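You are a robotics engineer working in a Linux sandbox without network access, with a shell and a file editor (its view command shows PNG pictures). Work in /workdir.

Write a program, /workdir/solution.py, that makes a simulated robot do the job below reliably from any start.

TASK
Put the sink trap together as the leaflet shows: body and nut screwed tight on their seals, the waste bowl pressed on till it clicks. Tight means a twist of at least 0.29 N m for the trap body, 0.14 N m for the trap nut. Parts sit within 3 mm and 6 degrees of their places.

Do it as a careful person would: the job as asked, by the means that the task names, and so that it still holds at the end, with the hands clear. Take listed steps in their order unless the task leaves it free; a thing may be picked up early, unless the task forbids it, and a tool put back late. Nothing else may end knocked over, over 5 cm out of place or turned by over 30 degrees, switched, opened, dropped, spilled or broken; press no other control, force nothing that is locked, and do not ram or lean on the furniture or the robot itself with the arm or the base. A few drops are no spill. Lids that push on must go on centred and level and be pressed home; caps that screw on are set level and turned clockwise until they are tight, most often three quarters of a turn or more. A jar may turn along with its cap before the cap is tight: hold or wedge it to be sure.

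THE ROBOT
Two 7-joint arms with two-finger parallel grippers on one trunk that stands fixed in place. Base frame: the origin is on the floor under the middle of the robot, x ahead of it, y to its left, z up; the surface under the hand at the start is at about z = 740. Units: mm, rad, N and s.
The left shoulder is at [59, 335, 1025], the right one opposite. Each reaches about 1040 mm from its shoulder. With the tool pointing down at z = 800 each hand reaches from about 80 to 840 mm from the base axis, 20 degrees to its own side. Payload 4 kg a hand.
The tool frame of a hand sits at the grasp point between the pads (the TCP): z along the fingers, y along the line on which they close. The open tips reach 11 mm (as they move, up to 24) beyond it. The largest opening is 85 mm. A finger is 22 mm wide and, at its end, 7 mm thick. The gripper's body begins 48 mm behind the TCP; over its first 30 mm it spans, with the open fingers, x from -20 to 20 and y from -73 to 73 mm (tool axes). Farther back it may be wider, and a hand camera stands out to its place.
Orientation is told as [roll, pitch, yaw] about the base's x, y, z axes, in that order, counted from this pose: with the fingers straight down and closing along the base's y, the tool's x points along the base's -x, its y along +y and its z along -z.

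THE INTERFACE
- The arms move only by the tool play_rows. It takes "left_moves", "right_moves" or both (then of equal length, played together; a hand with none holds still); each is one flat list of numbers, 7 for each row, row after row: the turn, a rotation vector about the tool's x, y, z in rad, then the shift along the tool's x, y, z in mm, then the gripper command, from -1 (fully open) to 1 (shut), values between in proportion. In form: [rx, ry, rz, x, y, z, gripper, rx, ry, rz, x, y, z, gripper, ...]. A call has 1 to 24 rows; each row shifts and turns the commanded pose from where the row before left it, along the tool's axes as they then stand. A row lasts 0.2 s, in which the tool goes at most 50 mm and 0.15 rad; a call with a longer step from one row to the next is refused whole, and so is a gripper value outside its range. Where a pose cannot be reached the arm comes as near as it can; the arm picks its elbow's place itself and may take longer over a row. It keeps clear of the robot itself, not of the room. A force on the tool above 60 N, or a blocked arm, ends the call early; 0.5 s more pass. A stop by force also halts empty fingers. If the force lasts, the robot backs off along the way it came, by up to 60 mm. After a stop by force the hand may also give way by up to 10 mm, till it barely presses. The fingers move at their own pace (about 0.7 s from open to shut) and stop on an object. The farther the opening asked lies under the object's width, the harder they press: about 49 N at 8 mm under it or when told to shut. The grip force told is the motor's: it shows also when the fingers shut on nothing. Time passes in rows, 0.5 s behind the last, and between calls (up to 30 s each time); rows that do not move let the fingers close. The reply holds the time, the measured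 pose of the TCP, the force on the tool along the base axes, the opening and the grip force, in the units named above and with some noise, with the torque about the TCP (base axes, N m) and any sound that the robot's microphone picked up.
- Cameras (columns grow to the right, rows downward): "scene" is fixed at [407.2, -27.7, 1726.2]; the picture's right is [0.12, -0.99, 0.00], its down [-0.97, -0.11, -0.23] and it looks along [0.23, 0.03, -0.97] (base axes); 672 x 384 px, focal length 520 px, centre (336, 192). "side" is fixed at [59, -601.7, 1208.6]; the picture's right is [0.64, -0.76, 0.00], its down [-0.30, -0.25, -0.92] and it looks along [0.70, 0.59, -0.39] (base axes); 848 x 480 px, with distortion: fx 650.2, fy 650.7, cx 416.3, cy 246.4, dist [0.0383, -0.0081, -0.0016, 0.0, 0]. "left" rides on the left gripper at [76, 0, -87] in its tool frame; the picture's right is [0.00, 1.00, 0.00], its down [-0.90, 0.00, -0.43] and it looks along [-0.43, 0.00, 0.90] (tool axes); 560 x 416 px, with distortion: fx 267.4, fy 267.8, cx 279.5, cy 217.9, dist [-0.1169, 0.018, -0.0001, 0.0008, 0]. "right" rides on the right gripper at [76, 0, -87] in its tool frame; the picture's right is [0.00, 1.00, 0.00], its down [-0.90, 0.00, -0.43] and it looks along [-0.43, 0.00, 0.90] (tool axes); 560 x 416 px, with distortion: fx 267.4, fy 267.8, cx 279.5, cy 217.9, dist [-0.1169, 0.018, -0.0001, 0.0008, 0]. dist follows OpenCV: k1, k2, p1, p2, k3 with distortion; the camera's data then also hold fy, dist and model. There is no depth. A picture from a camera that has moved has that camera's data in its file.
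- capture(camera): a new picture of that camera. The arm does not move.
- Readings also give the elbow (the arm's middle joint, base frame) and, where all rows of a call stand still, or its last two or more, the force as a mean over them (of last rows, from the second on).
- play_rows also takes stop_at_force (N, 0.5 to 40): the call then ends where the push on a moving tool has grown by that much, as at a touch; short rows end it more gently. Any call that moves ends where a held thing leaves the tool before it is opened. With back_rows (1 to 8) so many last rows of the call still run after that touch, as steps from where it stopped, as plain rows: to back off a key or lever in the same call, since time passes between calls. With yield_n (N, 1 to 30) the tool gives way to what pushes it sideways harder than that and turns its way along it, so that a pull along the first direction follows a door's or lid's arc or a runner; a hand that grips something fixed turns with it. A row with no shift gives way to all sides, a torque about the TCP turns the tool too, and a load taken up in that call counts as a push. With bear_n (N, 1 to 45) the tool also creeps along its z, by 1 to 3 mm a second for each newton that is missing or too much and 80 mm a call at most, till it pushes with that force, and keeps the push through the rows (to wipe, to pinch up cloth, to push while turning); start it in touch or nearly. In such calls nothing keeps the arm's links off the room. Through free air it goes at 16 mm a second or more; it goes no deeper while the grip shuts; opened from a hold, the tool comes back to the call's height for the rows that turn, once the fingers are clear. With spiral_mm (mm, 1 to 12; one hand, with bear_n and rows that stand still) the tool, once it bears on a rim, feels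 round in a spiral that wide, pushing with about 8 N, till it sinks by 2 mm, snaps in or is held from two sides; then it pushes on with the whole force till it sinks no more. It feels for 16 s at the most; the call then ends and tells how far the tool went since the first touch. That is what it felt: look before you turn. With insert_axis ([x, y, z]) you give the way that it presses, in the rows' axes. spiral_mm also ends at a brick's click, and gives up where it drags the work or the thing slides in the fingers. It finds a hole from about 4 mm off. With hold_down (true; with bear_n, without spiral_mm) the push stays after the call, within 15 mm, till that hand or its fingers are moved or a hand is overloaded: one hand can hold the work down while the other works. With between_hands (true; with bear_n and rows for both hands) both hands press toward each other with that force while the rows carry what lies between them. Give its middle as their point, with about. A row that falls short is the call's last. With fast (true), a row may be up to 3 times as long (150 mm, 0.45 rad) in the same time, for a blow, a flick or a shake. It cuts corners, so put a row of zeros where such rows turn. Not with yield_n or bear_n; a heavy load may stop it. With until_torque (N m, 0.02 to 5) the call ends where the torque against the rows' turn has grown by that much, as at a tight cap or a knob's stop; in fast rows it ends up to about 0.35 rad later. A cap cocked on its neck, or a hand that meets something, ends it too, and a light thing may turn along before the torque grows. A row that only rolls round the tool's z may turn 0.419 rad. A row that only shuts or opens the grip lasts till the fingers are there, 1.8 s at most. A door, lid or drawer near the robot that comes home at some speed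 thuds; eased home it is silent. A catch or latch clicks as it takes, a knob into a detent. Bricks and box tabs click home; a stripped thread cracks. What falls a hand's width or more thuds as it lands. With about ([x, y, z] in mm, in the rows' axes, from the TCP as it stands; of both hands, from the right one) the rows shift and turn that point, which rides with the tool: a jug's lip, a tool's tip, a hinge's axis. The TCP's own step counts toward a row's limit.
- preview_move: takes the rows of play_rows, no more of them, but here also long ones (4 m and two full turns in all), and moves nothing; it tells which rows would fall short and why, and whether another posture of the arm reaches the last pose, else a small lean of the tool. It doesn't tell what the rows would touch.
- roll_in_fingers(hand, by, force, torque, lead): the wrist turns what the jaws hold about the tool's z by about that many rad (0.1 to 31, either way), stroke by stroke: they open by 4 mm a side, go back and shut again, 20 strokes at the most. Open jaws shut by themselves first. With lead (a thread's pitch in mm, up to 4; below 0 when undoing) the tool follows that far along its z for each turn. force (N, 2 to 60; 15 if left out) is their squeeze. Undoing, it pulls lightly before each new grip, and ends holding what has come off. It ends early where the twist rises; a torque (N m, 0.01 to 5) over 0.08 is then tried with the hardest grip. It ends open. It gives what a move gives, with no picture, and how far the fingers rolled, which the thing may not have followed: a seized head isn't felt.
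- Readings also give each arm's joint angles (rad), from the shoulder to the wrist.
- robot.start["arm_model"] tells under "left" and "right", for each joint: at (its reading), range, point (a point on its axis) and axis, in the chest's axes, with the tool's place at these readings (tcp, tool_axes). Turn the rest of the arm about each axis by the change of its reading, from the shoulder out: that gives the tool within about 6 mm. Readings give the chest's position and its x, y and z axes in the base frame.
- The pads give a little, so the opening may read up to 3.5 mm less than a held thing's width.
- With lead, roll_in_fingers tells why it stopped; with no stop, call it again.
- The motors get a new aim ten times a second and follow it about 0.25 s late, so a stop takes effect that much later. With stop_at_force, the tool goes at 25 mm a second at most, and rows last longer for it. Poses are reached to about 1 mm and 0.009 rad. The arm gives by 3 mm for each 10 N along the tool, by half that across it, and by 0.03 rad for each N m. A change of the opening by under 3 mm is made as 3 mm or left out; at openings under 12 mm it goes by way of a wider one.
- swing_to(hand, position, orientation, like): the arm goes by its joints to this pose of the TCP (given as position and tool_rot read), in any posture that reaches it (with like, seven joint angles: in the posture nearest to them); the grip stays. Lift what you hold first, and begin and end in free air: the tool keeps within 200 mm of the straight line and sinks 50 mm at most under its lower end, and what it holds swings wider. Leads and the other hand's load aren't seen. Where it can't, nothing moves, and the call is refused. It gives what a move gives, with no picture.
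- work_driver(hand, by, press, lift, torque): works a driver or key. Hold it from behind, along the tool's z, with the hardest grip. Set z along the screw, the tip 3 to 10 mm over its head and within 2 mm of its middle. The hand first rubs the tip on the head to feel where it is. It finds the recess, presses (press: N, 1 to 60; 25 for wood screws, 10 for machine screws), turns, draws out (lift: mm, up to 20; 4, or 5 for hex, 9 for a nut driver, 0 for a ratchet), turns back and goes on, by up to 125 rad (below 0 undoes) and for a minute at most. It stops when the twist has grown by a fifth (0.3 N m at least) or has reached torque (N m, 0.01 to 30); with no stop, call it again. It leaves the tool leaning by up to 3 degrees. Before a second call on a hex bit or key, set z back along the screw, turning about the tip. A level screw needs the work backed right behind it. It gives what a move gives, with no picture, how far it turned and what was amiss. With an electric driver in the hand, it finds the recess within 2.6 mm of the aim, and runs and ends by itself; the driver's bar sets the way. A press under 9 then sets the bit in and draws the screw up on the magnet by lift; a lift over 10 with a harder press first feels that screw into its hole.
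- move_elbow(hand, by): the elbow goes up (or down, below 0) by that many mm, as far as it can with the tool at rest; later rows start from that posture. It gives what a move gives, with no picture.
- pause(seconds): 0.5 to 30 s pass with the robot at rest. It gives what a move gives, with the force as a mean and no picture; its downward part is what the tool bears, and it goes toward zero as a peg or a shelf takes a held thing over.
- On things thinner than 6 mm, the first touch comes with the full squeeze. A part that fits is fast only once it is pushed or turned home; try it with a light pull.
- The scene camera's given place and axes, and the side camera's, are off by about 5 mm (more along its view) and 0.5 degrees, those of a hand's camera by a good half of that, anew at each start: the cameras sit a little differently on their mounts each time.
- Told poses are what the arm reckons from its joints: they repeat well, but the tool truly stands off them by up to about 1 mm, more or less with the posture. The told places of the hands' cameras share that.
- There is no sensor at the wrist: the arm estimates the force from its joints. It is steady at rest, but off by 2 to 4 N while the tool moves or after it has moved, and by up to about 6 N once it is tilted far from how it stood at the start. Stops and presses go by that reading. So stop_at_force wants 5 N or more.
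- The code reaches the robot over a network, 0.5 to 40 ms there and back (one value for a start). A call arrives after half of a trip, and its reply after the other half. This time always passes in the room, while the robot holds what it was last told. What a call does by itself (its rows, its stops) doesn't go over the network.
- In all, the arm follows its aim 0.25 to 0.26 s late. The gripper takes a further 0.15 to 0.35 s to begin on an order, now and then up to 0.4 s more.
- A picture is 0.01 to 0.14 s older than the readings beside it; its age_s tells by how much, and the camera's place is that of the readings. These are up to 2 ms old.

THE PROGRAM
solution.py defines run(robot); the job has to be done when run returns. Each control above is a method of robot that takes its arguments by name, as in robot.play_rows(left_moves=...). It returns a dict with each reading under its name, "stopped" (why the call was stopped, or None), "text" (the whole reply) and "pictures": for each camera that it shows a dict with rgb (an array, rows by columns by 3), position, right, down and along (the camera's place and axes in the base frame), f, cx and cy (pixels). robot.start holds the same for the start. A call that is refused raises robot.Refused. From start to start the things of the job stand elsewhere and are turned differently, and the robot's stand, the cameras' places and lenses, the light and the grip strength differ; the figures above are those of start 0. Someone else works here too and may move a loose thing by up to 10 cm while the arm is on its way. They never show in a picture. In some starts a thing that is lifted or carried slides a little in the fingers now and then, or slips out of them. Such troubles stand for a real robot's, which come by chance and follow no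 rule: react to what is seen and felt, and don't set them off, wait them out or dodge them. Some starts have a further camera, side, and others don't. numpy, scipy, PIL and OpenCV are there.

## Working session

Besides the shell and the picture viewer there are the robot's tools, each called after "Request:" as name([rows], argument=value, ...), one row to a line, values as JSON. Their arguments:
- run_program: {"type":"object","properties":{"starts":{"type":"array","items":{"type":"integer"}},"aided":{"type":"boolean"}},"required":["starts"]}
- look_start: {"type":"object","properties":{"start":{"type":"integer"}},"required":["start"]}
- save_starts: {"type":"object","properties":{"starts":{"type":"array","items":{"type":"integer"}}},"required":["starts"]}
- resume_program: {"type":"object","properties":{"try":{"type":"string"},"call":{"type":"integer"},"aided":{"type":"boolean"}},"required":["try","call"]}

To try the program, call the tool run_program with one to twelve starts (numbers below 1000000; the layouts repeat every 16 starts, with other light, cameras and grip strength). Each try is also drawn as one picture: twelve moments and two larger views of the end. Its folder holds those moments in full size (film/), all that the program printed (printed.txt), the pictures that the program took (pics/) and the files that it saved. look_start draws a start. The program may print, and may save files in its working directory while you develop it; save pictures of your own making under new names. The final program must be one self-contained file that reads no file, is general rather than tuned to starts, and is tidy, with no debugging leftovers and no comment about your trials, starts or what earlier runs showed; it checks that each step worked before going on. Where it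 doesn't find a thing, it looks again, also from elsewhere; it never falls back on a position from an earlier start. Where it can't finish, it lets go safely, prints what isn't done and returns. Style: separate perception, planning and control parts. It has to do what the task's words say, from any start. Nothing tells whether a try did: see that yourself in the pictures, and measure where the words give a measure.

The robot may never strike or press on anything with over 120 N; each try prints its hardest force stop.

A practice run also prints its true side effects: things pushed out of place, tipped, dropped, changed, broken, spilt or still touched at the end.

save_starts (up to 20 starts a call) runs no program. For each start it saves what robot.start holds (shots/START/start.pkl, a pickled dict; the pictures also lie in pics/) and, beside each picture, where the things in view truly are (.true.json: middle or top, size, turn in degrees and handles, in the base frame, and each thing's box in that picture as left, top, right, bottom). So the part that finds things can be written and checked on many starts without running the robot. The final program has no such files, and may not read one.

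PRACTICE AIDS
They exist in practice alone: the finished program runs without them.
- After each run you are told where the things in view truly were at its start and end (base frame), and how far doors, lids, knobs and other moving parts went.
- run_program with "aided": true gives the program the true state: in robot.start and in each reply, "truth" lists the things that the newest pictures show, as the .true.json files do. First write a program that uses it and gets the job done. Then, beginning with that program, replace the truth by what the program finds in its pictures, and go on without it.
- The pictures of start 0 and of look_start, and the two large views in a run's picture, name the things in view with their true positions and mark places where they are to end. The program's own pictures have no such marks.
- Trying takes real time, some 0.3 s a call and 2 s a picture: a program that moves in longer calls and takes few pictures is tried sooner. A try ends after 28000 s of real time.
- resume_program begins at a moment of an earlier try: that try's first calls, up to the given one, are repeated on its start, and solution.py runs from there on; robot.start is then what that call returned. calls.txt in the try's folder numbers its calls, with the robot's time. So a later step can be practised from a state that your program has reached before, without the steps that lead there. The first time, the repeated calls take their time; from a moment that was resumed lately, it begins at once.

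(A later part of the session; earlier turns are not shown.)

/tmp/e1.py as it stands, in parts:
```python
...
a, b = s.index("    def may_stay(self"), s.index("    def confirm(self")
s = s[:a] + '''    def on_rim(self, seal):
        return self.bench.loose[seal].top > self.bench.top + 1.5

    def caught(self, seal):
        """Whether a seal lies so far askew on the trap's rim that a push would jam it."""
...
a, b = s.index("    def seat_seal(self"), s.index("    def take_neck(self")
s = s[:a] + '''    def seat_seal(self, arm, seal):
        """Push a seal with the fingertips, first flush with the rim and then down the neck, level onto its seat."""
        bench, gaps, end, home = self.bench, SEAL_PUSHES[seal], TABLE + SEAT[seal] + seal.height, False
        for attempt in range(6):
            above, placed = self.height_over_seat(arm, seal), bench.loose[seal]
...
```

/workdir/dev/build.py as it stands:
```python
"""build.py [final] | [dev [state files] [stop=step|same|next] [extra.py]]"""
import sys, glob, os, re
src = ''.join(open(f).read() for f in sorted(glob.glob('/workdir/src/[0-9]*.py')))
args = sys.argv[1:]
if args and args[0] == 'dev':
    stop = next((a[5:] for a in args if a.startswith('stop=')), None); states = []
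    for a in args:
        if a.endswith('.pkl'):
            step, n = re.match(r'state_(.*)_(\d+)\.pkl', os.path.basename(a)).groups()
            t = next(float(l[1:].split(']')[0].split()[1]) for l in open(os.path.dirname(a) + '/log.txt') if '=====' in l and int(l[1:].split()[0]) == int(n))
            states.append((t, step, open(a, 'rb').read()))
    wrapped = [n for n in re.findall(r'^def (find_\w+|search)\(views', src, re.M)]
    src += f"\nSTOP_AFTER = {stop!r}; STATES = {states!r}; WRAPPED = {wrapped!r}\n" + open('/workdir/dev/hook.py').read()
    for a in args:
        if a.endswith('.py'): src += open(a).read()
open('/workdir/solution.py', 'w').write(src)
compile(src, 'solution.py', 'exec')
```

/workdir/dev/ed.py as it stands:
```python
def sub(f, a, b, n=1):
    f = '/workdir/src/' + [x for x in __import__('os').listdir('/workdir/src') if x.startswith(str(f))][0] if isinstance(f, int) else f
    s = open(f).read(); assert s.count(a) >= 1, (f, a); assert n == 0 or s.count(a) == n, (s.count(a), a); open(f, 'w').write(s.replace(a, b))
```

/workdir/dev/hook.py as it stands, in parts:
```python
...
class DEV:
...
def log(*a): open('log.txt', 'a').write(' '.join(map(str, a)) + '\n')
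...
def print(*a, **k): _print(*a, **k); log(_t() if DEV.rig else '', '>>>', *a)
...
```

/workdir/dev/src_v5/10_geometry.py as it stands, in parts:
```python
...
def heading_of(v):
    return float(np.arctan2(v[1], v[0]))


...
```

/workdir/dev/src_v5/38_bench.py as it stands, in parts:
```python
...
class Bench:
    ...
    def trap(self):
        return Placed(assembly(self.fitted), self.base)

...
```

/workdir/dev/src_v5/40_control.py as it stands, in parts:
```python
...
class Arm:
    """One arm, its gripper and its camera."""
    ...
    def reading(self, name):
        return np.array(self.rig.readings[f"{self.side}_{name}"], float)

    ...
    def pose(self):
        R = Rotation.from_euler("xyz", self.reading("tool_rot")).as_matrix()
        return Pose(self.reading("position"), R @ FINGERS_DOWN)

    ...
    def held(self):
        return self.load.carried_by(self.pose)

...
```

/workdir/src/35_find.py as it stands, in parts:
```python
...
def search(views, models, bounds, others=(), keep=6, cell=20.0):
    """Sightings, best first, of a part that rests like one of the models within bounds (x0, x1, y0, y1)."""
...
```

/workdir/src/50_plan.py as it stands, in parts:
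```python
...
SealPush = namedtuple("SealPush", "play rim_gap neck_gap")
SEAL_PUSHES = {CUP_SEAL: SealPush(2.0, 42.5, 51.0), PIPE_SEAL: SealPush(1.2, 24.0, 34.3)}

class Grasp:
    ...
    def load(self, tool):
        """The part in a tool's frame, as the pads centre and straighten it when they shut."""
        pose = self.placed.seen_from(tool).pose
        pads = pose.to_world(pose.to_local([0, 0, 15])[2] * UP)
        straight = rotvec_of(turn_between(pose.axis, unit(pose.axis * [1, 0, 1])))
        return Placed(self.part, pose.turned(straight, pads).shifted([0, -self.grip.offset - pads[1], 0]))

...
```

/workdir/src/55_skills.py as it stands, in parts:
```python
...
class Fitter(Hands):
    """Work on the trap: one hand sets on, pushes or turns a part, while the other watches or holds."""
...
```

```bash
cd /workdir && python3 - <<'EOF'
exec(open('/workdir/dev/ed.py').read())
sub(50, 'PIPE_SEAL: SealPush(1.2, 24.0, 34.3)', 'PIPE_SEAL: SealPush(1.4, 24.0, 34.3)')
EOF
python3 dev/build.py && python3 dev/lint.py; rm -rf dev/src_v6; cp -r src dev/src_v6
cat > dev/x_log.py <<'EOF'

def _force(job, arm, tag):
    log('@ ', tag, 'pos', arm.pose.p.round(2).tolist(), 'tips', round(arm.fingertips - job.bench.top, 2), 'F', arm.reading('wrist_force').round(1).tolist(), 'gap', arm.gap)
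_sl = Fitter.sight_load
def sight_load(self, arm):
    r = _sl(self, arm); d = arm.held.pose.p - self.bench.base.p
    log('@  held', arm.load.part.name, (d - [0, 0, self.bench.trap.part.height]).round(2).tolist(), 'tilt', round(np.degrees(arm.held.pose.tilt), 1), 'tips', round(arm.fingertips - self.bench.top, 2), 'gap', arm.gap)
    return r
Fitter.sight_load = sight_load
_sr = Fitter.sight_rider
def sight_rider(self, arm, part, askew=False):
    a = _sr(self, arm, part, askew); b = self.bench
    if a is None: log('@  rider not seen'); return a
    p = b.loose[part]; t = DEV.truth.get(part.name, {})
    log('@  rider', part.name, (p.middle - b.base.p - [0, 0, b.trap.part.height]).round(2).tolist(), 'tilt', round(np.degrees(p.pose.tilt), 1), 'to', round(np.degrees(heading_of(p.pose.axis))), 'above', round(a, 1), 'true', t.get('centre'), t.get('tilt')); return a
Fitter.sight_rider = sight_rider
_bear = Arm.bear
def bear(self, force, *a, **k): _bear(self, force, *a, **k); _force(DEV.job, self, f'  push {force} {k or ""}')
Arm.bear = bear
_lo = Fitter.lower_onto
def lower_onto(self, arm, *a): _lo(self, arm, *a); _force(self, arm, 'lowered')
Fitter.lower_onto = lower_onto
EOF
python3 dev/build.py dev dev/x_log.py
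```

```text
unused __matmul__
2218 lines
[] []
```

Request:
run_program(starts=[104,105,107,101,109,110], aided=true)

```text
start 104: the program ran to its end; ended at 935 s after 561 calls; force stops 0; side effects: none; picture: runs/079_start104/film.png
truly, at the start (base frame, mm): trap cup middle [632.0, -28.0, 767.0], turned -149.0 degrees; cup seal middle [571.0, 190.0, 754.0], turned -109.0 degrees; dip pipe middle [662.0, 145.0, 794.0], turned -109.0 degrees; pipe seal middle [602.0, 281.0, 755.0], turned -109.0 degrees; waste strainer middle [678.0, -196.0, 752.0], turned -85.0 degrees; waste stopper middle [590.0, -297.0, 760.0], turned -85.0 degrees; trap body middle [684.0, 237.0, 781.0], turned -109.0 degrees; trap nut middle [582.0, -201.0, 755.0], turned -85.0 degrees; waste bowl middle [686.0, -287.0, 765.0], turned -85.0 degrees; parts tray middle [634.0, -245.0, 746.0], turned -85.0 degrees; parts tray middle [632.0, 220.0, 746.0], turned -109.0 degrees
truly, at the end (base frame, mm): trap cup middle [422.0, 2.0, 767.0], turned -125.0 degrees; cup seal middle [421.0, 2.0, 779.0], turned -85.0 degrees; dip pipe middle [422.0, 2.0, 861.0], turned -103.0 degrees; pipe seal middle [422.0, 2.0, 858.0], turned 159.0 degrees; waste strainer middle [421.0, 1.0, 932.0], turned -85.0 degrees; waste stopper middle [422.0, 2.0, 942.0], turned -85.0 degrees; trap body middle [422.0, -12.0, 818.0], turned -88.0 degrees; trap nut middle [422.0, 2.0, 854.0], turned -86.0 degrees; waste bowl middle [422.0, 2.0, 916.0], turned -83.0 degrees; parts tray middle [631.0, 219.0, 746.0], turned -108.0 degrees; parts tray middle [634.0, -245.0, 746.0], turned -85.0 degrees
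set out cup: the cup did not show clearly from all sides
The trap body is tight: 0.65 N m.
fit pipe seal: the jaws did not shut on the pipe seal as they should
The trap nut is tight: 0.40 N m.
The trap is put together.

start 105: the program ran to its end; ended at 884 s after 516 calls; force stops 0; side effects: none; picture: runs/079_start105/film.png
truly, at the start (base frame, mm): trap cup middle [587.0, 71.0, 767.0], turned 73.0 degrees; cup seal middle [547.0, 267.0, 754.0], turned -77.0 degrees; dip pipe middle [648.0, 276.0, 794.0], turned -77.0 degrees; pipe seal middle [526.0, 361.0, 755.0], turned -77.0 degrees; waste strainer middle [636.0, -116.0, 752.0], turned -97.0 degrees; waste stopper middle [529.0, -198.0, 760.0], turned -97.0 degrees; trap body middle [619.0, 366.0, 781.0], turned -77.0 degrees; trap nut middle [541.0, -102.0, 755.0], turned -97.0 degrees; waste bowl middle [625.0, -208.0, 765.0], turned -97.0 degrees; parts tray middle [583.0, 325.0, 746.0], turned -77.0 degrees; parts tray middle [583.0, -156.0, 746.0], turned -97.0 degrees
truly, at the end (base frame, mm): trap cup middle [420.0, 2.0, 767.0], turned 61.0 degrees; cup seal middle [421.0, 1.0, 779.0], turned -41.0 degrees; dip pipe middle [420.0, 2.0, 861.0], turned -83.0 degrees; pipe seal middle [420.0, 2.0, 858.0], turned -83.0 degrees; waste strainer middle [420.0, 2.0, 932.0], turned -98.0 degrees; waste stopper middle [420.0, 3.0, 942.0], turned -99.0 degrees; trap body middle [419.0, -12.0, 818.0], turned -92.0 degrees; trap nut middle [420.0, 2.0, 854.0], turned -110.0 degrees; waste bowl middle [420.0, 2.0, 916.0], turned -100.0 degrees; parts tray middle [583.0, 325.0, 746.0], turned -77.0 degrees; parts tray middle [583.0, -156.0, 746.0], turned -97.0 degrees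; leaflet middle [848.0, 158.0, 873.0], turned -83.0 degrees
fit cup seal: the cup seal slipped out of the fingers
The trap body is tight: 0.62 N m.
The trap nut is tight: 0.46 N m.
The trap is put together.

start 107: the program ran to its end; ended at 1074 s after 630 calls; force stops 0; side effects: none; picture: runs/079_start107/film.png
truly, at the start (base frame, mm): trap cup middle [652.0, 49.0, 767.0], turned -21.0 degrees; cup seal middle [647.0, 170.0, 754.0], turned -95.0 degrees; dip pipe middle [745.0, 147.0, 794.0], turned -95.0 degrees; pipe seal middle [655.0, 265.0, 755.0], turned -95.0 degrees; waste strainer middle [738.0, -168.0, 752.0], turned -84.0 degrees; waste stopper middle [652.0, -271.0, 760.0], turned -84.0 degrees; trap body middle [746.0, 242.0, 781.0], turned -95.0 degrees; trap nut middle [642.0, -175.0, 755.0], turned -84.0 degrees; waste bowl middle [747.0, -259.0, 765.0], turned -84.0 degrees; parts tray middle [695.0, -218.0, 746.0], turned -84.0 degrees
truly, at the end (base frame, mm): trap cup middle [423.0, 0.0, 767.0], turned 64.0 degrees; cup seal middle [423.0, 0.0, 779.0], turned -8.0 degrees; dip pipe middle [423.0, 0.0, 861.0], turned -96.0 degrees; pipe seal middle [423.0, 0.0, 858.0], turned -95.0 degrees; waste strainer middle [424.0, 0.0, 932.0], turned -83.0 degrees; waste stopper middle [424.0, 1.0, 942.0], turned -83.0 degrees; trap body middle [422.0, -13.0, 818.0], turned -93.0 degrees; trap nut middle [423.0, 0.0, 854.0], turned -88.0 degrees; waste bowl middle [423.0, 0.0, 916.0], turned 9.0 degrees; parts tray middle [695.0, -218.0, 746.0], turned -84.0 degrees; parts tray middle [699.0, 213.0, 746.0], turned -95.0 degrees
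fit cup seal: the cup seal does not go down to its seat
fit cup seal: the cup seal slipped out of the fingers
fit cup seal: the cup seal slipped out of the fingers
fit cup seal: the trap is not where it was
fit cup seal: the jaws did not shut on the cup seal as they should
The trap body is tight: 0.57 N m.
The trap nut is tight: 0.46 N m.
fit bowl: the waste bowl is no longer where it was
The trap is put together.

start 101: the program ran to its end; ended at 908 s after 540 calls; force stops 0; side effects: none; picture: runs/079_start101/film.png
truly, at the start (base frame, mm): trap cup middle [596.0, -35.0, 767.0], turned -6.0 degrees; cup seal middle [600.0, 167.0, 754.0], turned -86.0 degrees; dip pipe middle [700.0, 161.0, 794.0], turned -86.0 degrees; pipe seal middle [592.0, 263.0, 755.0], turned -86.0 degrees; waste strainer middle [687.0, -202.0, 752.0], turned -90.0 degrees; waste stopper middle [590.0, -295.0, 760.0], turned -90.0 degrees; trap body middle [685.0, 254.0, 781.0], turned -86.0 degrees; trap nut middle [591.0, -199.0, 755.0], turned -90.0 degrees; waste bowl middle [686.0, -294.0, 765.0], turned -90.0 degrees; parts tray middle [638.0, -248.0, 746.0], turned -90.0 degrees; parts tray middle [644.0, 219.0, 746.0], turned -86.0 degrees; leaflet middle [891.0, 137.0, 873.0], turned -83.0 degrees
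truly, at the end (base frame, mm): trap cup middle [419.0, 1.0, 767.0], turned -20.0 degrees; cup seal middle [420.0, 2.0, 779.0], turned -98.0 degrees; dip pipe middle [419.0, 1.0, 861.0], turned -89.0 degrees; pipe seal middle [420.0, 1.0, 858.0], turned -95.0 degrees; waste strainer middle [420.0, 1.0, 932.0], turned -85.0 degrees; waste stopper middle [420.0, 2.0, 942.0], turned -82.0 degrees; trap body middle [418.0, -12.0, 818.0], turned -98.0 degrees; trap nut middle [419.0, 1.0, 854.0], turned -106.0 degrees; waste bowl middle [419.0, 1.0, 916.0], turned -90.0 degrees; parts tray middle [638.0, -248.0, 746.0], turned -90.0 degrees; parts tray middle [644.0, 219.0, 746.0], turned -86.0 degrees
The trap body is tight: 0.62 N m.
The trap nut is tight: 0.34 N m.
fit stopper: the waste stopper slipped out of the fingers
The trap is put together.

start 109: the program ran to its end; ended at 907 s after 508 calls; force stops 0; side effects: none; picture: runs/079_start109/film.png
truly, at the start (base frame, mm): trap cup middle [571.0, 38.0, 767.0], turned -63.0 degrees; cup seal middle [585.0, 184.0, 754.0], turned -87.0 degrees; dip pipe middle [686.0, 176.0, 794.0], turned -87.0 degrees; pipe seal middle [580.0, 280.0, 755.0], turned -87.0 degrees; waste strainer middle [683.0, -179.0, 752.0], turned -90.0 degrees; waste stopper middle [587.0, -273.0, 760.0], turned -90.0 degrees; trap body middle [672.0, 270.0, 781.0], turned -87.0 degrees; trap nut middle [587.0, -177.0, 755.0], turned -90.0 degrees; waste bowl middle [683.0, -271.0, 765.0], turned -90.0 degrees; parts tray middle [635.0, -225.0, 746.0], turned -90.0 degrees; parts tray middle [630.0, 235.0, 746.0], turned -87.0 degrees
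truly, at the end (base frame, mm): trap cup middle [422.0, -2.0, 767.0], turned -64.0 degrees; cup seal middle [423.0, -2.0, 779.0], turned -87.0 degrees; dip pipe middle [421.0, -2.0, 861.0], turned -91.0 degrees; pipe seal middle [421.0, -2.0, 858.0], turned -91.0 degrees; waste strainer middle [421.0, -2.0, 932.0], turned -90.0 degrees; waste stopper middle [421.0, -1.0, 942.0], turned -90.0 degrees; trap body middle [422.0, -15.0, 818.0], turned -90.0 degrees; trap nut middle [422.0, -2.0, 854.0], turned -102.0 degrees; waste bowl middle [421.0, -2.0, 916.0], turned -90.0 degrees; parts tray middle [630.0, 235.0, 746.0], turned -87.0 degrees; parts tray middle [635.0, -225.0, 746.0], turned -90.0 degrees
fit body: the trap body is no longer where it was
The trap body is tight: 0.52 N m.
The trap nut is tight: 0.43 N m.
The trap is put together.

start 110: the program ran to its end; ended at 864 s after 518 calls; force stops 0; side effects: none; picture: runs/079_start110/film.png
truly, at the start (base frame, mm): trap cup middle [617.0, 65.0, 767.0], turned -12.0 degrees; cup seal middle [637.0, 274.0, 754.0], turned -105.0 degrees; dip pipe middle [730.0, 235.0, 794.0], turned -105.0 degrees; pipe seal middle [661.0, 367.0, 755.0], turned -105.0 degrees; waste strainer middle [731.0, -65.0, 752.0], turned -80.0 degrees; waste stopper middle [654.0, -174.0, 760.0], turned -80.0 degrees; trap body middle [746.0, 329.0, 781.0], turned -105.0 degrees; trap nut middle [636.0, -80.0, 755.0], turned -80.0 degrees; waste bowl middle [748.0, -155.0, 765.0], turned -80.0 degrees; parts tray middle [692.0, -118.0, 746.0], turned -80.0 degrees; parts tray middle [696.0, 308.0, 746.0], turned -105.0 degrees
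truly, at the end (base frame, mm): trap cup middle [420.0, 0.0, 767.0], turned 7.0 degrees; cup seal middle [420.0, -1.0, 779.0], turned -84.0 degrees; dip pipe middle [420.0, 0.0, 861.0], turned -102.0 degrees; pipe seal middle [420.0, -1.0, 858.0], turned -102.0 degrees; waste strainer middle [421.0, 0.0, 932.0], turned -79.0 degrees; waste stopper middle [421.0, 1.0, 942.0], turned -79.0 degrees; trap body middle [420.0, -14.0, 818.0], turned -89.0 degrees; trap nut middle [420.0, 0.0, 854.0], turned -116.0 degrees; waste bowl middle [420.0, 0.0, 916.0], turned -79.0 degrees; parts tray middle [696.0, 308.0, 746.0], turned -105.0 degrees; parts tray middle [692.0, -118.0, 746.0], turned -80.0 degrees
The trap body is tight: 0.70 N m.
The trap nut is tight: 0.57 N m.
The trap is put together.
```

```bash
cd /workdir; for s in 104 105 107 101 109 110; do echo "=== $s"; sed -n '/===== fit_cup_seal/,/===== fit_body/p' runs/079_start$s/log.txt | grep -E "^@|TROUBLE|>>>|   !" | cut -c1-190; done
```

```text
=== 104
@  held cup seal [0.65, -0.41, 15.09] tilt 0.7 tips 15.96 gap 5.7
@  held cup seal [-0.29, -0.39, 4.11] tilt 0.9 tips 4.76 gap 5.7
@  lowered pos [421.5, 25.5, 818.2] tips -0.24 F [-1.3, 0.4, 0.3] gap 5.7
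@  rider cup seal [0.75, 0.2, -10.64] tilt 9.2 to -87 above 4.8 true [422.0, 0.0, 784.0] 10
@    push 12 {'rows': 10} pos [421.2, -0.8, 801.2] tips -13.6 F [-1.7, 2.9, 10.7] gap 51.6
@  rider cup seal [0.38, 0.99, -15.78] tilt 3.0 to -128 above -0.2 true [422.0, 0.0, 779.0] 0
=== 105
   ! [ 67  137.4] play l n19  [446.7, 94.1, 790.3] [0.0, 0.0, -0.002] F[-1.3, 3.8, 0.1] T0.09 g0.0 stopped in row 11 (left hand): the held thing left the tool; the commanded pose is now the 
[ 67  137.4] TROUBLE the cup seal slipped out of the fingers
[ 67  137.4] >>> fit cup seal: the cup seal slipped out of the fingers
@  held cup seal [-2.4, 1.51, 13.73] tilt 0.6 tips 14.66 gap 5.7
@  held cup seal [0.02, -0.07, 4.58] tilt 0.2 tips 5.56 gap 5.7
@  lowered pos [416.6, 25.3, 818.2] tips -0.24 F [0.4, 2.7, 2.4] gap 5.7
@  rider cup seal [0.01, 1.07, -15.95] tilt 3.4 to -134 above -0.3 true [416.0, 1.0, 779.0] 0
@    push 12 {'rows': 10} pos [415.5, -0.4, 801.4] tips -13.38 F [-0.3, 1.7, 11.9] gap 51.7
@  rider cup seal [0.2, 0.87, -15.45] tilt 3.7 to -97 above 0.1 true [416.0, 1.0, 779.0] 0
=== 107
@  held cup seal [3.02, -0.45, 14.29] tilt 0.8 tips 14.87 gap 5.5
@  held cup seal [-0.23, 0.55, 4.98] tilt 0.4 tips 5.77 gap 5.5
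@  lowered pos [418.6, 26.1, 818.6] tips 0.17 F [-2.1, -0.3, 1.9] gap 5.5
@  rider cup seal [-0.3, 0.48, -7.13] tilt 18.1 to 98 above 8.5 true [419.0, -6.0, 787.0] 18
[ 78  147.8] TROUBLE the cup seal does not go down to its seat
[ 78  147.8] >>> fit cup seal: the cup seal does not go down to its seat
@  rider cup seal [-0.26, 0.59, -6.86] tilt 17.5 to 98 above 8.8 true [419.0, -6.0, 787.0] 18
   ! [ 92  168.1] play l n7  [421.7, -29.8, 845.0] [0.0, 0.002, -2.987] F[-0.3, -1.5, -0.7] T-0.05 g0.0 stopped in row 4 (left hand): the held thing left the tool; the commanded pose is now 
[ 92  168.1] TROUBLE the cup seal slipped out of the fingers
[ 92  168.1] >>> fit cup seal: the cup seal slipped out of the fingers
@  rider cup seal [-0.53, 0.5, -6.75] tilt 17.1 to 119 above 8.9 true [409.0, 2.0, 787.0] 18
   ! [108  198.7] play l n7  [421.2, -19.3, 842.3] [0.002, 0.002, -2.615] F[-0.6, -0.6, -1.0] T-0.12 g0.0 stopped in row 4 (left hand): the held thing left the tool; the commanded pose is no
[108  198.7] TROUBLE the cup seal slipped out of the fingers
[108  198.7] >>> fit cup seal: the cup seal slipped out of the fingers
[117  214.3] TROUBLE the trap is not where it was
[117  214.3] >>> fit cup seal: the trap is not where it was
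@  rider cup seal [-0.58, -0.13, -6.95] tilt 17.8 to 173 above 8.7 true [393.0, 4.0, 787.0] 18
[134  238.8] TROUBLE the jaws did not shut on the cup seal as they should
[134  238.8] >>> fit cup seal: the jaws did not shut on the cup seal as they should
@  rider cup seal [-0.19, -0.16, -8.13] tilt 14.9 to 179 above 7.4 true [391.0, 0.0, 786.0] 15
@  rider cup seal [-0.24, -0.13, -8.11] tilt 15.1 to 180 above 7.4 true [391.0, 0.0, 786.0] 15
@    push 12 {'rows': 10} pos [391.6, 0.0, 802.2] tips -12.52 F [-0.1, -0.3, 11.2] gap 52.0
@  rider cup seal [-0.42, 0.01, -12.07] tilt 10.7 to 151 above 3.2 true [389.0, 3.0, 784.0] 10
@    push 12 {'rows': 10} pos [390.0, 2.6, 801.9] tips -12.92 F [-1.8, 1.1, 12.3] gap 51.5
@  rider cup seal [-0.74, -0.41, -14.91] tilt 1.1 to -102 above 0.5 true [389.0, 4.0, 779.0] 0
=== 101
@  held cup seal [0.33, -2.9, 14.38] tilt 0.4 tips 14.96 gap 5.7
@  held cup seal [0.33, -0.11, 3.84] tilt 0.5 tips 3.76 gap 5.7
@  lowered pos [420.2, 26.2, 817.9] tips -0.54 F [-0.4, 0.0, 1.6] gap 5.7
@  rider cup seal [0.17, 1.01, -16.65] tilt 0.1 to -161 above -1.3 true [421.0, 2.0, 779.0] 0
@    push 12 {'rows': 10} pos [420.5, 1.1, 800.9] tips -13.9 F [-1.5, 2.4, 11.2] gap 51.6
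@  rider cup seal [0.18, 0.17, -14.88] tilt 2.5 to -96 above 0.6 true [421.0, 1.0, 779.0] 0
=== 109
@  held cup seal [1.11, 0.05, 14.24] tilt 0.2 tips 15.17 gap 5.5
@  held cup seal [0.09, 0.36, 3.58] tilt 0.1 tips 4.57 gap 5.5
@  lowered pos [419.8, 26.4, 818.7] tips 0.27 F [1.4, -0.6, 0.2] gap 5.5
@  rider cup seal [0.61, 1.16, -2.2] tilt 3.8 to -83 above 13.4 true [420.0, -4.0, 792.0] 4
@    push 12 {'rows': 10} pos [419.7, -6.0, 816.4] tips 0.19 F [-2.4, 0.6, 11.8] gap 43.1
@  rider cup seal [0.72, 1.08, -3.29] tilt 1.8 to -87 above 12.3 true [421.0, -4.0, 791.0] 1
@    push 12 {'rows': 10} pos [420.1, -6.3, 812.8] tips -1.98 F [-1.0, 1.5, 11.8] gap 51.7
@    push 20 {'rows': 10} pos [420.7, -7.1, 801.8] tips -12.94 F [-1.2, 1.9, 18.3] gap 51.9
@  rider cup seal [1.2, 0.17, -15.13] tilt 1.7 to -49 above 0.4 true [421.0, -6.0, 779.0] 0
=== 110
@  held cup seal [3.58, 0.8, 14.34] tilt 0.5 tips 16.36 gap 5.6
@  held cup seal [-0.38, -0.07, 4.67] tilt 0.2 tips 6.76 gap 5.6
@  lowered pos [419.6, 25.3, 820.0] tips 1.56 F [-1.2, -0.5, 0.3] gap 5.6
@  rider cup seal [-0.28, 0.36, -5.92] tilt 7.6 to -90 above 9.6 true [420.0, 0.0, 788.0] 8
@    push 12 {'rows': 10} pos [420.9, -1.7, 806.7] tips -8.17 F [-1.0, -0.3, 10.4] gap 51.2
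@    push 20 {'rows': 10} pos [421.2, -2.4, 801.3] tips -13.4 F [-2.3, 1.2, 18.9] gap 52.1
   ! [ 97  177.1] play l n3  [420.9, -1.9, 801.7] [0.0, 0.002, -0.011] F[-0.1, -0.3, 2.2] T-0.06 g50.7 stopped in row 3 (left hand): the held thing left the tool; the commanded pose is now t
@  rider cup seal [-0.15, -0.79, -15.01] tilt 5.1 to -114 above 0.6 true [420.0, -2.0, 779.0] 0
```

```bash
cd /workdir && sed -n '/===== set_out_cup/,/===== fit_cup_seal/p' runs/079_start104/log.txt | cut -c1-200;  sed -n '/===== fit_pipe_seal/,/===== fit_nut/p' runs/079_start104/log.txt | cut -c1-200
```

```text
[ 10   21.0] ===== set_out_cup
[ 13   26.4]   find_near 013r 0.1s: cup 0.78 [629.8 -29.  739.9] tilt0.0 err[-2.2 -1.  -0.1] tt0
[ 15   27.2]   find_near 015r 0.1s: cup 0.77 [629.9 -28.8 739.8] tilt0.0 err[-2.1 -0.8 -0.2] tt0
[ 19   32.6]   find_near 019r 0.1s: cup 0.73 [629.9 -28.9 740.2] tilt0.0 err[-2.1 -0.9  0.2] tt0
[ 30   49.5]   find_near 030r 0.1s: cup 0.79 [419.7  -0.3 739.7] tilt0.0 err[-1.3 -0.3 -0.3] tt0
[ 39   71.7]   calibrate [0.27, 1.42, 1.16] [-0.15, 0.03, -0.03] 0.71
[ 42   82.0]   find_near 042l 0.0s: cup 0.79 [420.3   0.8 738.7] tilt0.0 err[-0.7  0.8 -1.3] tt0
[ 51  104.3]   calibrate [-6.77, -5.07, -9.65] [0.0, -0.01, 0.02] 0.06
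[ 51  104.3] TROUBLE the cup did not show clearly from all sides
[ 51  104.3] >>> set out cup: the cup did not show clearly from all sides
[ 56  110.1] ===== set_out_cup
[ 58  110.8]   find_near 058l 0.0s: cup 0.15 [442.2  -3.8 739.1] tilt0.0 err[-33.8   2.2  -0.9] tt0
[ 64  115.2]   search 060l,062l,064l 3.7s: cup 0.84 [474.5  -5.7 738.9] tilt0.0 err[-1.5  0.3 -1.1] tt0 || cup 0.50 [450.6 -11.1 776.7] tilt108.1 err[-0.5  0.8  1.4] tt0
[ 64  115.2]   d_leaning 060l,062l,064l 0.5s: cup 0.85 [474.8  -5.7 737.9] tilt0.3 err[-1.1  0.1 -2.1] tt0
[ 64  115.2]   d_leaning 060l,062l,064l 0.5s: cup 0.45 [451.7 -10.1 779.2] tilt115.4 err[-0.1 -1.1  0.6] tt0
[ 70  124.2]   search 066l,068l,070l 3.3s: cup 0.83 [474.6  -5.7 738.8] tilt0.0 err[-1.4  0.3 -1.2] tt0 || cup 0.37 [459.6 -22.1 774.1] tilt105.8 err[ 2.2  2.  -0.2] tt0
[ 70  124.2]   d_leaning 066l,068l,070l 0.6s: cup 0.84 [474.8  -5.6 738. ] tilt0.2 err[-1.2  0.3 -2. ] tt0
[ 70  124.2]   d_leaning 066l,068l,070l 0.6s: cup 0.41 [462.7 -19.1 772.8] tilt115.3 err[ 4.4  3.8 -5.7] tt0
[ 72  129.4]   find_near 072l 0.0s: cup 0.81 [474.4  -5.7 738.5] tilt0.0 err[-1.6  0.3 -1.5] tt0
[ 76  134.6]   find_near 076l 0.0s: cup 0.76 [474.8  -5.7 738.7] tilt0.0 err[-1.2  0.3 -1.3] tt0
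[ 87  150.4]   find_near 087l 0.0s: cup 0.81 [419.7   0.1 738.4] tilt0.0 err[-1.3  0.1 -1.6] tt0
[ 96  172.7]   calibrate [-0.57, 1.98, -1.03] [-0.0, 0.06, 0.02] 0.74
[ 99  183.0]   find_near 099r 0.1s: cup 0.78 [421.7  -0.5 739.3] tilt0.0 err[ 0.7 -0.5 -0.7] tt0
[100  184.1] ===== fit_cup_seal
[314  494.1] ===== fit_pipe_seal
[317  499.5]   find_near 317l 0.0s: seal 0.87 [602.2 282.1 752.2] tilt0.0 err[ 0.2  1.1 -0. ] tt0
[322  506.0]   find_near 322l 0.0s: seal 0.77 [602.4 281.9 752.2] tilt0.0 err[ 0.4  0.9 -0. ] tt0
   ! [325  509.9] play l n1  [602.5, 297.8, 779.0] [0.002, 0.0, 0.002] F[-0.2, 0.8, 0.7] T0.03 g0.0 stopped in row 1 (left hand): the held thing left the tool; the commanded pose is now the measured o
[325  509.9] TROUBLE the jaws did not shut on the pipe seal as they should
[325  509.9] >>> fit pipe seal: the jaws did not shut on the pipe seal as they should
[329  514.8] ===== fit_pipe_seal
[336  520.9]   search 332l,334l,336l 3.9s: seal 0.84 [599.5 288.7 752.7] tilt0.0 err[-0.5  0.7  0.5] tt0 || seal 0.78 [599.8 288.2 752.2] tilt9.0 err[-0.2  0.6 -0. ] tt0
[336  520.9]   d_leaning 332l,334l,336l 0.2s: seal 0.88 [599.7 288.7 752.9] tilt1.1 err[-0.4  0.7  0.7] tt0
[336  520.9]   d_leaning 332l,334l,336l 0.2s: seal 0.88 [599.7 288.6 753. ] tilt1.7 err[-0.4  0.7  0.8] tt0
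[341  535.0]   find_near 341l 0.0s: seal 0.80 [599.7 288.7 752.7] tilt0.0 err[-0.3  0.7  0.5] tt0
[349  546.1]   _and_load 348l,349r 0.8s: trap 0.66 [421.3  -0.2 740. ] tilt0.0 sp-89 err[ 0.3 -0.2 -0. ] tt0 || seal 0.60 [419.2   0.9 924.7] tilt0.5 err[ 0.2 -0.1 -0.5] tt1
@  held pipe seal [-2.12, 1.09, 13.95] tilt 0.5 tips 16.34 gap 6.8
[356  550.9]   _and_load 355l,356r 0.7s: trap 0.65 [421.4  -0.2 740.2] tilt0.0 sp-89 err[ 0.4 -0.2  0.2] tt0 || seal 0.63 [421.3  -0.2 912.4] tilt0.6 err[ 0.3 -0.2 -0.8] tt0
@  held pipe seal [-0.04, 0.03, 1.62] tilt 0.6 tips 4.34 gap 6.8
@  lowered pos [420.9, 15.9, 936.0] tips 0.74 F [-0.7, 0.0, 3.5] gap 6.8
[361  555.4]   and_rider 360l,361r 0.6s: trap 0.66 [421.4   0.7 740. ] tilt0.0 sp-89 err[ 0.4  0.7 -0. ] tt0 || seal 0.76 [421.5   0.4 908. ] tilt0.8 err[ 0.5  0.5 -0.2] tt1
@  rider pipe seal [0.13, -0.29, 0.02] tilt 0.8 to 25 above 53.0 true [421.0, 0.0, 911.0] 1
@    push 12 {'rows': 10} pos [421.9, 0.1, 934.8] tips -0.13 F [0.0, 2.3, 12.8] gap 24.0
[372  567.9]   and_rider 371l,372r 0.6s: trap 0.66 [421.4   0.5 739.9] tilt0.0 sp-89 err[ 0.4  0.5 -0.1] tt0 || seal 0.79 [421.8   0.8 904.3] tilt1.2 err[ 0.8  0.7 -0.9] tt0
@  rider pipe seal [0.41, 0.19, -3.75] tilt 1.2 to -82 above 49.3 true [421.0, 0.0, 908.0] 0
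@    push 12 {'rows': 10} pos [421.8, -0.1, 928.6] tips -5.54 F [0.8, 0.3, 9.2] gap 34.0
@    push 20 {'rows': 10} pos [421.7, -0.0, 903.7] tips -30.44 F [0.2, 1.3, 10.2] gap 34.0
@    push 28 {'rows': 10} pos [421.8, -1.0, 883.2] tips -50.73 F [-3.2, 3.9, 29.4] gap 35.9
   ! [381  583.6] play l n2  [421.3, -0.3, 887.8] [0.009, -0.004, -0.002] F[0.9, 1.0, -0.1] T-0.08 g34.0 stopped in row 2 (left hand): the held thing left the tool; the commanded pose is now the measu
[385  586.0]   and_rider 384l,385r 0.6s: trap 0.68 [421.5   0.7 739.9] tilt0.0 sp-89 err[ 0.5 -0.3 -0.1] tt0 || seal 0.75 [421.7   0.4 854.1] tilt2.1 err[ 0.7  0.5 -1.1] tt0
@  rider pipe seal [0.26, -0.15, -53.92] tilt 2.1 to 104 above -0.9 true [421.0, 0.0, 858.0] 0
[386  587.7] ===== fit_nut
```

```bash
cd /workdir && python3 - <<'EOF'
import re,glob
src=''.join(open(f).read() for f in sorted(glob.glob('src/*.py')))
g={}; exec(src,g)
print('reach', g['fingertip_reach'](7.2), g['fingertip_reach'](18), 'rails', g['TRAY_RAILS'], 'h', g['PIPE_SEAL'].height, g['CUP_SEAL'].height)
for r in sorted(glob.glob('runs/07[0-9]_*')):
    L=open(r+'/moves.txt').read().split('\n')
    for i,l in enumerate(L):
        m=re.search(r' g([\d.]+) ',l)
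        if m and i and 'n1 ' in l and float(m.group(1))<8 and re.search(r' g1[78]\.\d ',L[i-1]):
            print(r[5:], l[:100].split(' F')[0], 'g', m.group(1), '| before', L[i-1].split('} ')[-1][:24], re.search(r'F\[.*?\]',L[i-1]).group(0))
EOF
sed -n '/def seat_seal/,/def take_neck/p' dev/src_v5/55_skills.py; grep -h "and_rider" runs/0[2-5]*/log.txt | grep -E "seal 0\.[4-9]. \[[0-9. -]* 7[789].\.[0-9]?\] tilt(1[2-9]|[2-4][0-9])" | cut -c1-200 | head -30
```

```text
reach 24.46860012215366 24.393379409126972 rails 752.0 h 5.6 4.7
070_start104 [308  475.5] play l n1  [384.1, 156.1, 767.6] [0.005, 0.0, -0.005] g 6.8 | before [384.2, 156.1, 767.4] [0 F[0.5, 0.5, 0.1]
070_start104 [327  502.6] play l n1  [390.5, 150.4, 766.7] [-0.003, 0.004, 0.002] g 7.3 | before [390.4, 150.4, 766.5] [- F[-1.5, 0.0, 0.1]
071_start107 [324  517.1] play l n1  [385.7, 157.3, 767.6] [-0.004, -0.005, -0.002] g 7.2 | before [386.0, 157.2, 767.5] [- F[-1.1, 0.4, 1.5]
072_start105 [346  548.2] play l n1  [384.3, 165.6, 766.1] [0.005, 0.003, -0.002] g 7.2 | before [384.4, 165.7, 766.1] [0 F[3.7, 2.5, 3.7]
072_start105 [387  593.9] play l n1  [415.5, -13.6, 937.0] [-0.001, 0.002, 2.883] g 6.8 | before [415.3, -13.7, 935.9] [- F[0.1, 1.3, 1.4]
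073_start104 [342  502.5] play l n1  [434.5, 5.5, 936.1] [0.0, 0.003, -1.148] g 7.3 | before [434.2, 5.0, 936.0] [0.0 F[-1.2, -0.2, 0.7]
074_start107 [365  568.1] play l n1  [385.6, 164.8, 767.0] [0.002, -0.003, 0.007] g 7.2 | before [385.6, 164.8, 767.0] [0 F[-0.4, 0.3, 1.6]
076_start105 [342  550.0] play l n1  [369.0, 145.0, 767.1] [-0.005, -0.004, 1.597] g 7.2 | before [369.0, 145.2, 766.7] [0 F[0.1, 1.0, 1.2]
077_start104 [308  475.4] play l n1  [383.9, 154.4, 765.9] [0.0, 0.0, -0.002] g 7.3 | before [383.9, 154.4, 765.9] [0 F[0.4, 0.7, 0.3]
078_start107 [324  517.0] play l n1  [385.3, 157.3, 766.8] [0.003, -0.002, 0.007] g 7.2 | before [385.3, 157.3, 766.8] [0 F[-0.7, 0.2, 1.4]
078_start107 [353  549.6] play l n1  [406.8, 3.2, 936.4] [0.0, 0.003, 1.316] g 7.2 | before [407.1, 3.1, 936.5] [-0. F[0.2, -0.8, 1.7]
078_start107 [372  579.6] play l n1  [383.3, 157.2, 767.1] [0.003, -0.005, -0.004] g 6.8 | before [383.1, 157.3, 766.3] [0 F[0.4, -0.8, 2.2]
079_start101 [ 65  128.2] play l n1  [599.4, 192.4, 777.0] [0.002, 0.0, -0.004] g 5.7 | before [599.3, 192.5, 776.7] [0 F[0.8, -0.3, 2.3]
079_start101 [298  468.8] play l n1  [591.6, 278.3, 778.9] [0.0, -0.002, 0.007] g 7.2 | before [591.6, 278.3, 778.5] [0 F[0.3, -0.7, 3.1]
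079_start104 [113  207.6] play l n1  [571.5, 217.4, 777.8] [0.002, 0.0, -0.002] g 5.7 | before [571.4, 217.3, 777.4] [0 F[0.8, 1.7, 0.8]
079_start104 [325  509.9] play l n1  [602.5, 297.8, 779.0] [0.002, 0.0, 0.002] g 0.0 | before [602.2, 297.7, 779.1] [0 F[0.2, 0.6, -0.7]
079_start104 [344  538.4] play l n1  [584.1, 288.1, 778.7] [0.0, -0.005, 1.601] g 6.8 | before [584.1, 288.1, 778.7] [0 F[0.1, 0.2, 0.6]
079_start105 [ 65  133.6] play l n1  [546.4, 292.6, 777.2] [0.005, 0.004, 0.007] g 5.3 | before [546.3, 293.1, 777.2] [0 F[0.7, 0.6, 1.7]
079_start105 [ 92  172.5] play l n1  [482.7, 112.2, 765.1] [0.002, 0.0, -0.002] g 5.7 | before [482.8, 112.3, 765.2] [0 F[-1.0, 1.0, 2.3]
079_start105 [300  485.4] play l n1  [525.5, 377.1, 778.9] [-0.002, 0.005, 0.004] g 6.8 | before [525.5, 376.9, 779.0] [- F[0.7, 1.2, 1.5]
079_start107 [ 65  135.8] play l n1  [646.8, 195.1, 777.2] [-0.003, -0.002, 0.004] g 5.5 | before [646.8, 195.5, 777.3] [- F[-0.8, -1.0, 1.1]
079_start107 [ 91  166.9] play l n1  [422.4, -30.1, 819.4] [-0.002, 0.002, -2.987] g 5.2 | before [422.4, -30.1, 819.2] [- F[0.1, -1.1, -0.3]
079_start107 [107  197.4] play l n1  [421.0, -18.7, 819.3] [0.0, 0.002, -2.615] g 5.2 | before [421.0, -18.8, 819.1] [0 F[-1.0, -0.3, 1.0]
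079_start107 [134  238.8] play l n1  [417.4, 2.2, 819.9] [0.005, 0.003, -1.669] g 0.0 | before [417.2, 2.2, 819.5] [0.0 F[-1.9, 1.0, 0.3]
079_start107 [391  633.6] play l n1  [655.5, 281.0, 779.2] [0.0, 0.002, -0.002] g 7.2 | before [655.5, 280.9, 779.1] [0 F[-1.1, 0.1, 2.3]
079_start109 [ 67  134.1] play l n1  [585.0, 209.4, 777.4] [0.0, 0.002, 0.002] g 5.5 | before [585.0, 209.4, 777.3] [0 F[0.9, -0.7, 0.4]
079_start109 [307  518.4] play l n1  [579.5, 295.6, 779.3] [-0.001, 0.002, -0.003] g 7.3 | before [579.5, 295.6, 779.4] [- F[-0.5, 0.4, -0.5]
079_start110 [ 73  150.2] play l n1  [636.7, 299.5, 778.0] [-0.005, -0.007, -0.004] g 5.6 | before [636.8, 299.3, 777.9] [- F[-0.1, 0.0, -0.3]
079_start110 [289  463.1] play l n1  [660.9, 382.7, 779.6] [-0.003, 0.002, -0.004] g 6.7 | before [660.9, 382.6, 779.1] [- F[-0.9, 0.7, 0.9]
    def seat_seal(self, arm, seal, gap):
        """Push a seal down its neck with the fingertips until it lies level on its seat."""
        bench, end, home = self.bench, TABLE + SEAT[seal] + seal.height, False
        for attempt in range(5):
            above, placed = self.height_over_seat(arm, seal), bench.loose[seal]
            if home and above < 2.5 and placed.pose.tilt < 0.12:
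                bench.add(seal)
                return
            if bench.off_axis(placed) > 4 or attempt > 1 and placed.bottom > bench.top - 1:
                break
            yaw = yaw_along(arm, heading_of(placed.pose.axis) if placed.pose.tilt > 0.05 else (attempt + 1) * np.pi / 2)
            home = self.push_down(arm, gap, yaw, max(placed.skin[:, 2].max(), bench.top) + 4, end - 0.5,
                                  PUSHES[attempt:], lambda: arm.fingertips < end + 1)
            arm.back_off(6)
            arm.grip(gap + 12)
            arm.move(arm.aim.at_height(bench.top + 40))
        raise Misfit(f"the {seal.name} does not go down to its seat")

    def take_neck(self, arm, above=0.0):
[194  309.3]   and_rider 193l,194r 0.2s: trap 0.57 [412.5   0.  739.9] tilt0.0 err[-3.5  0.  -0.1] tt0 || seal 0.61 [415.2  -0.2 786.4] tilt25.0 err[ 0.2 -0.1  0.5] tt20
```

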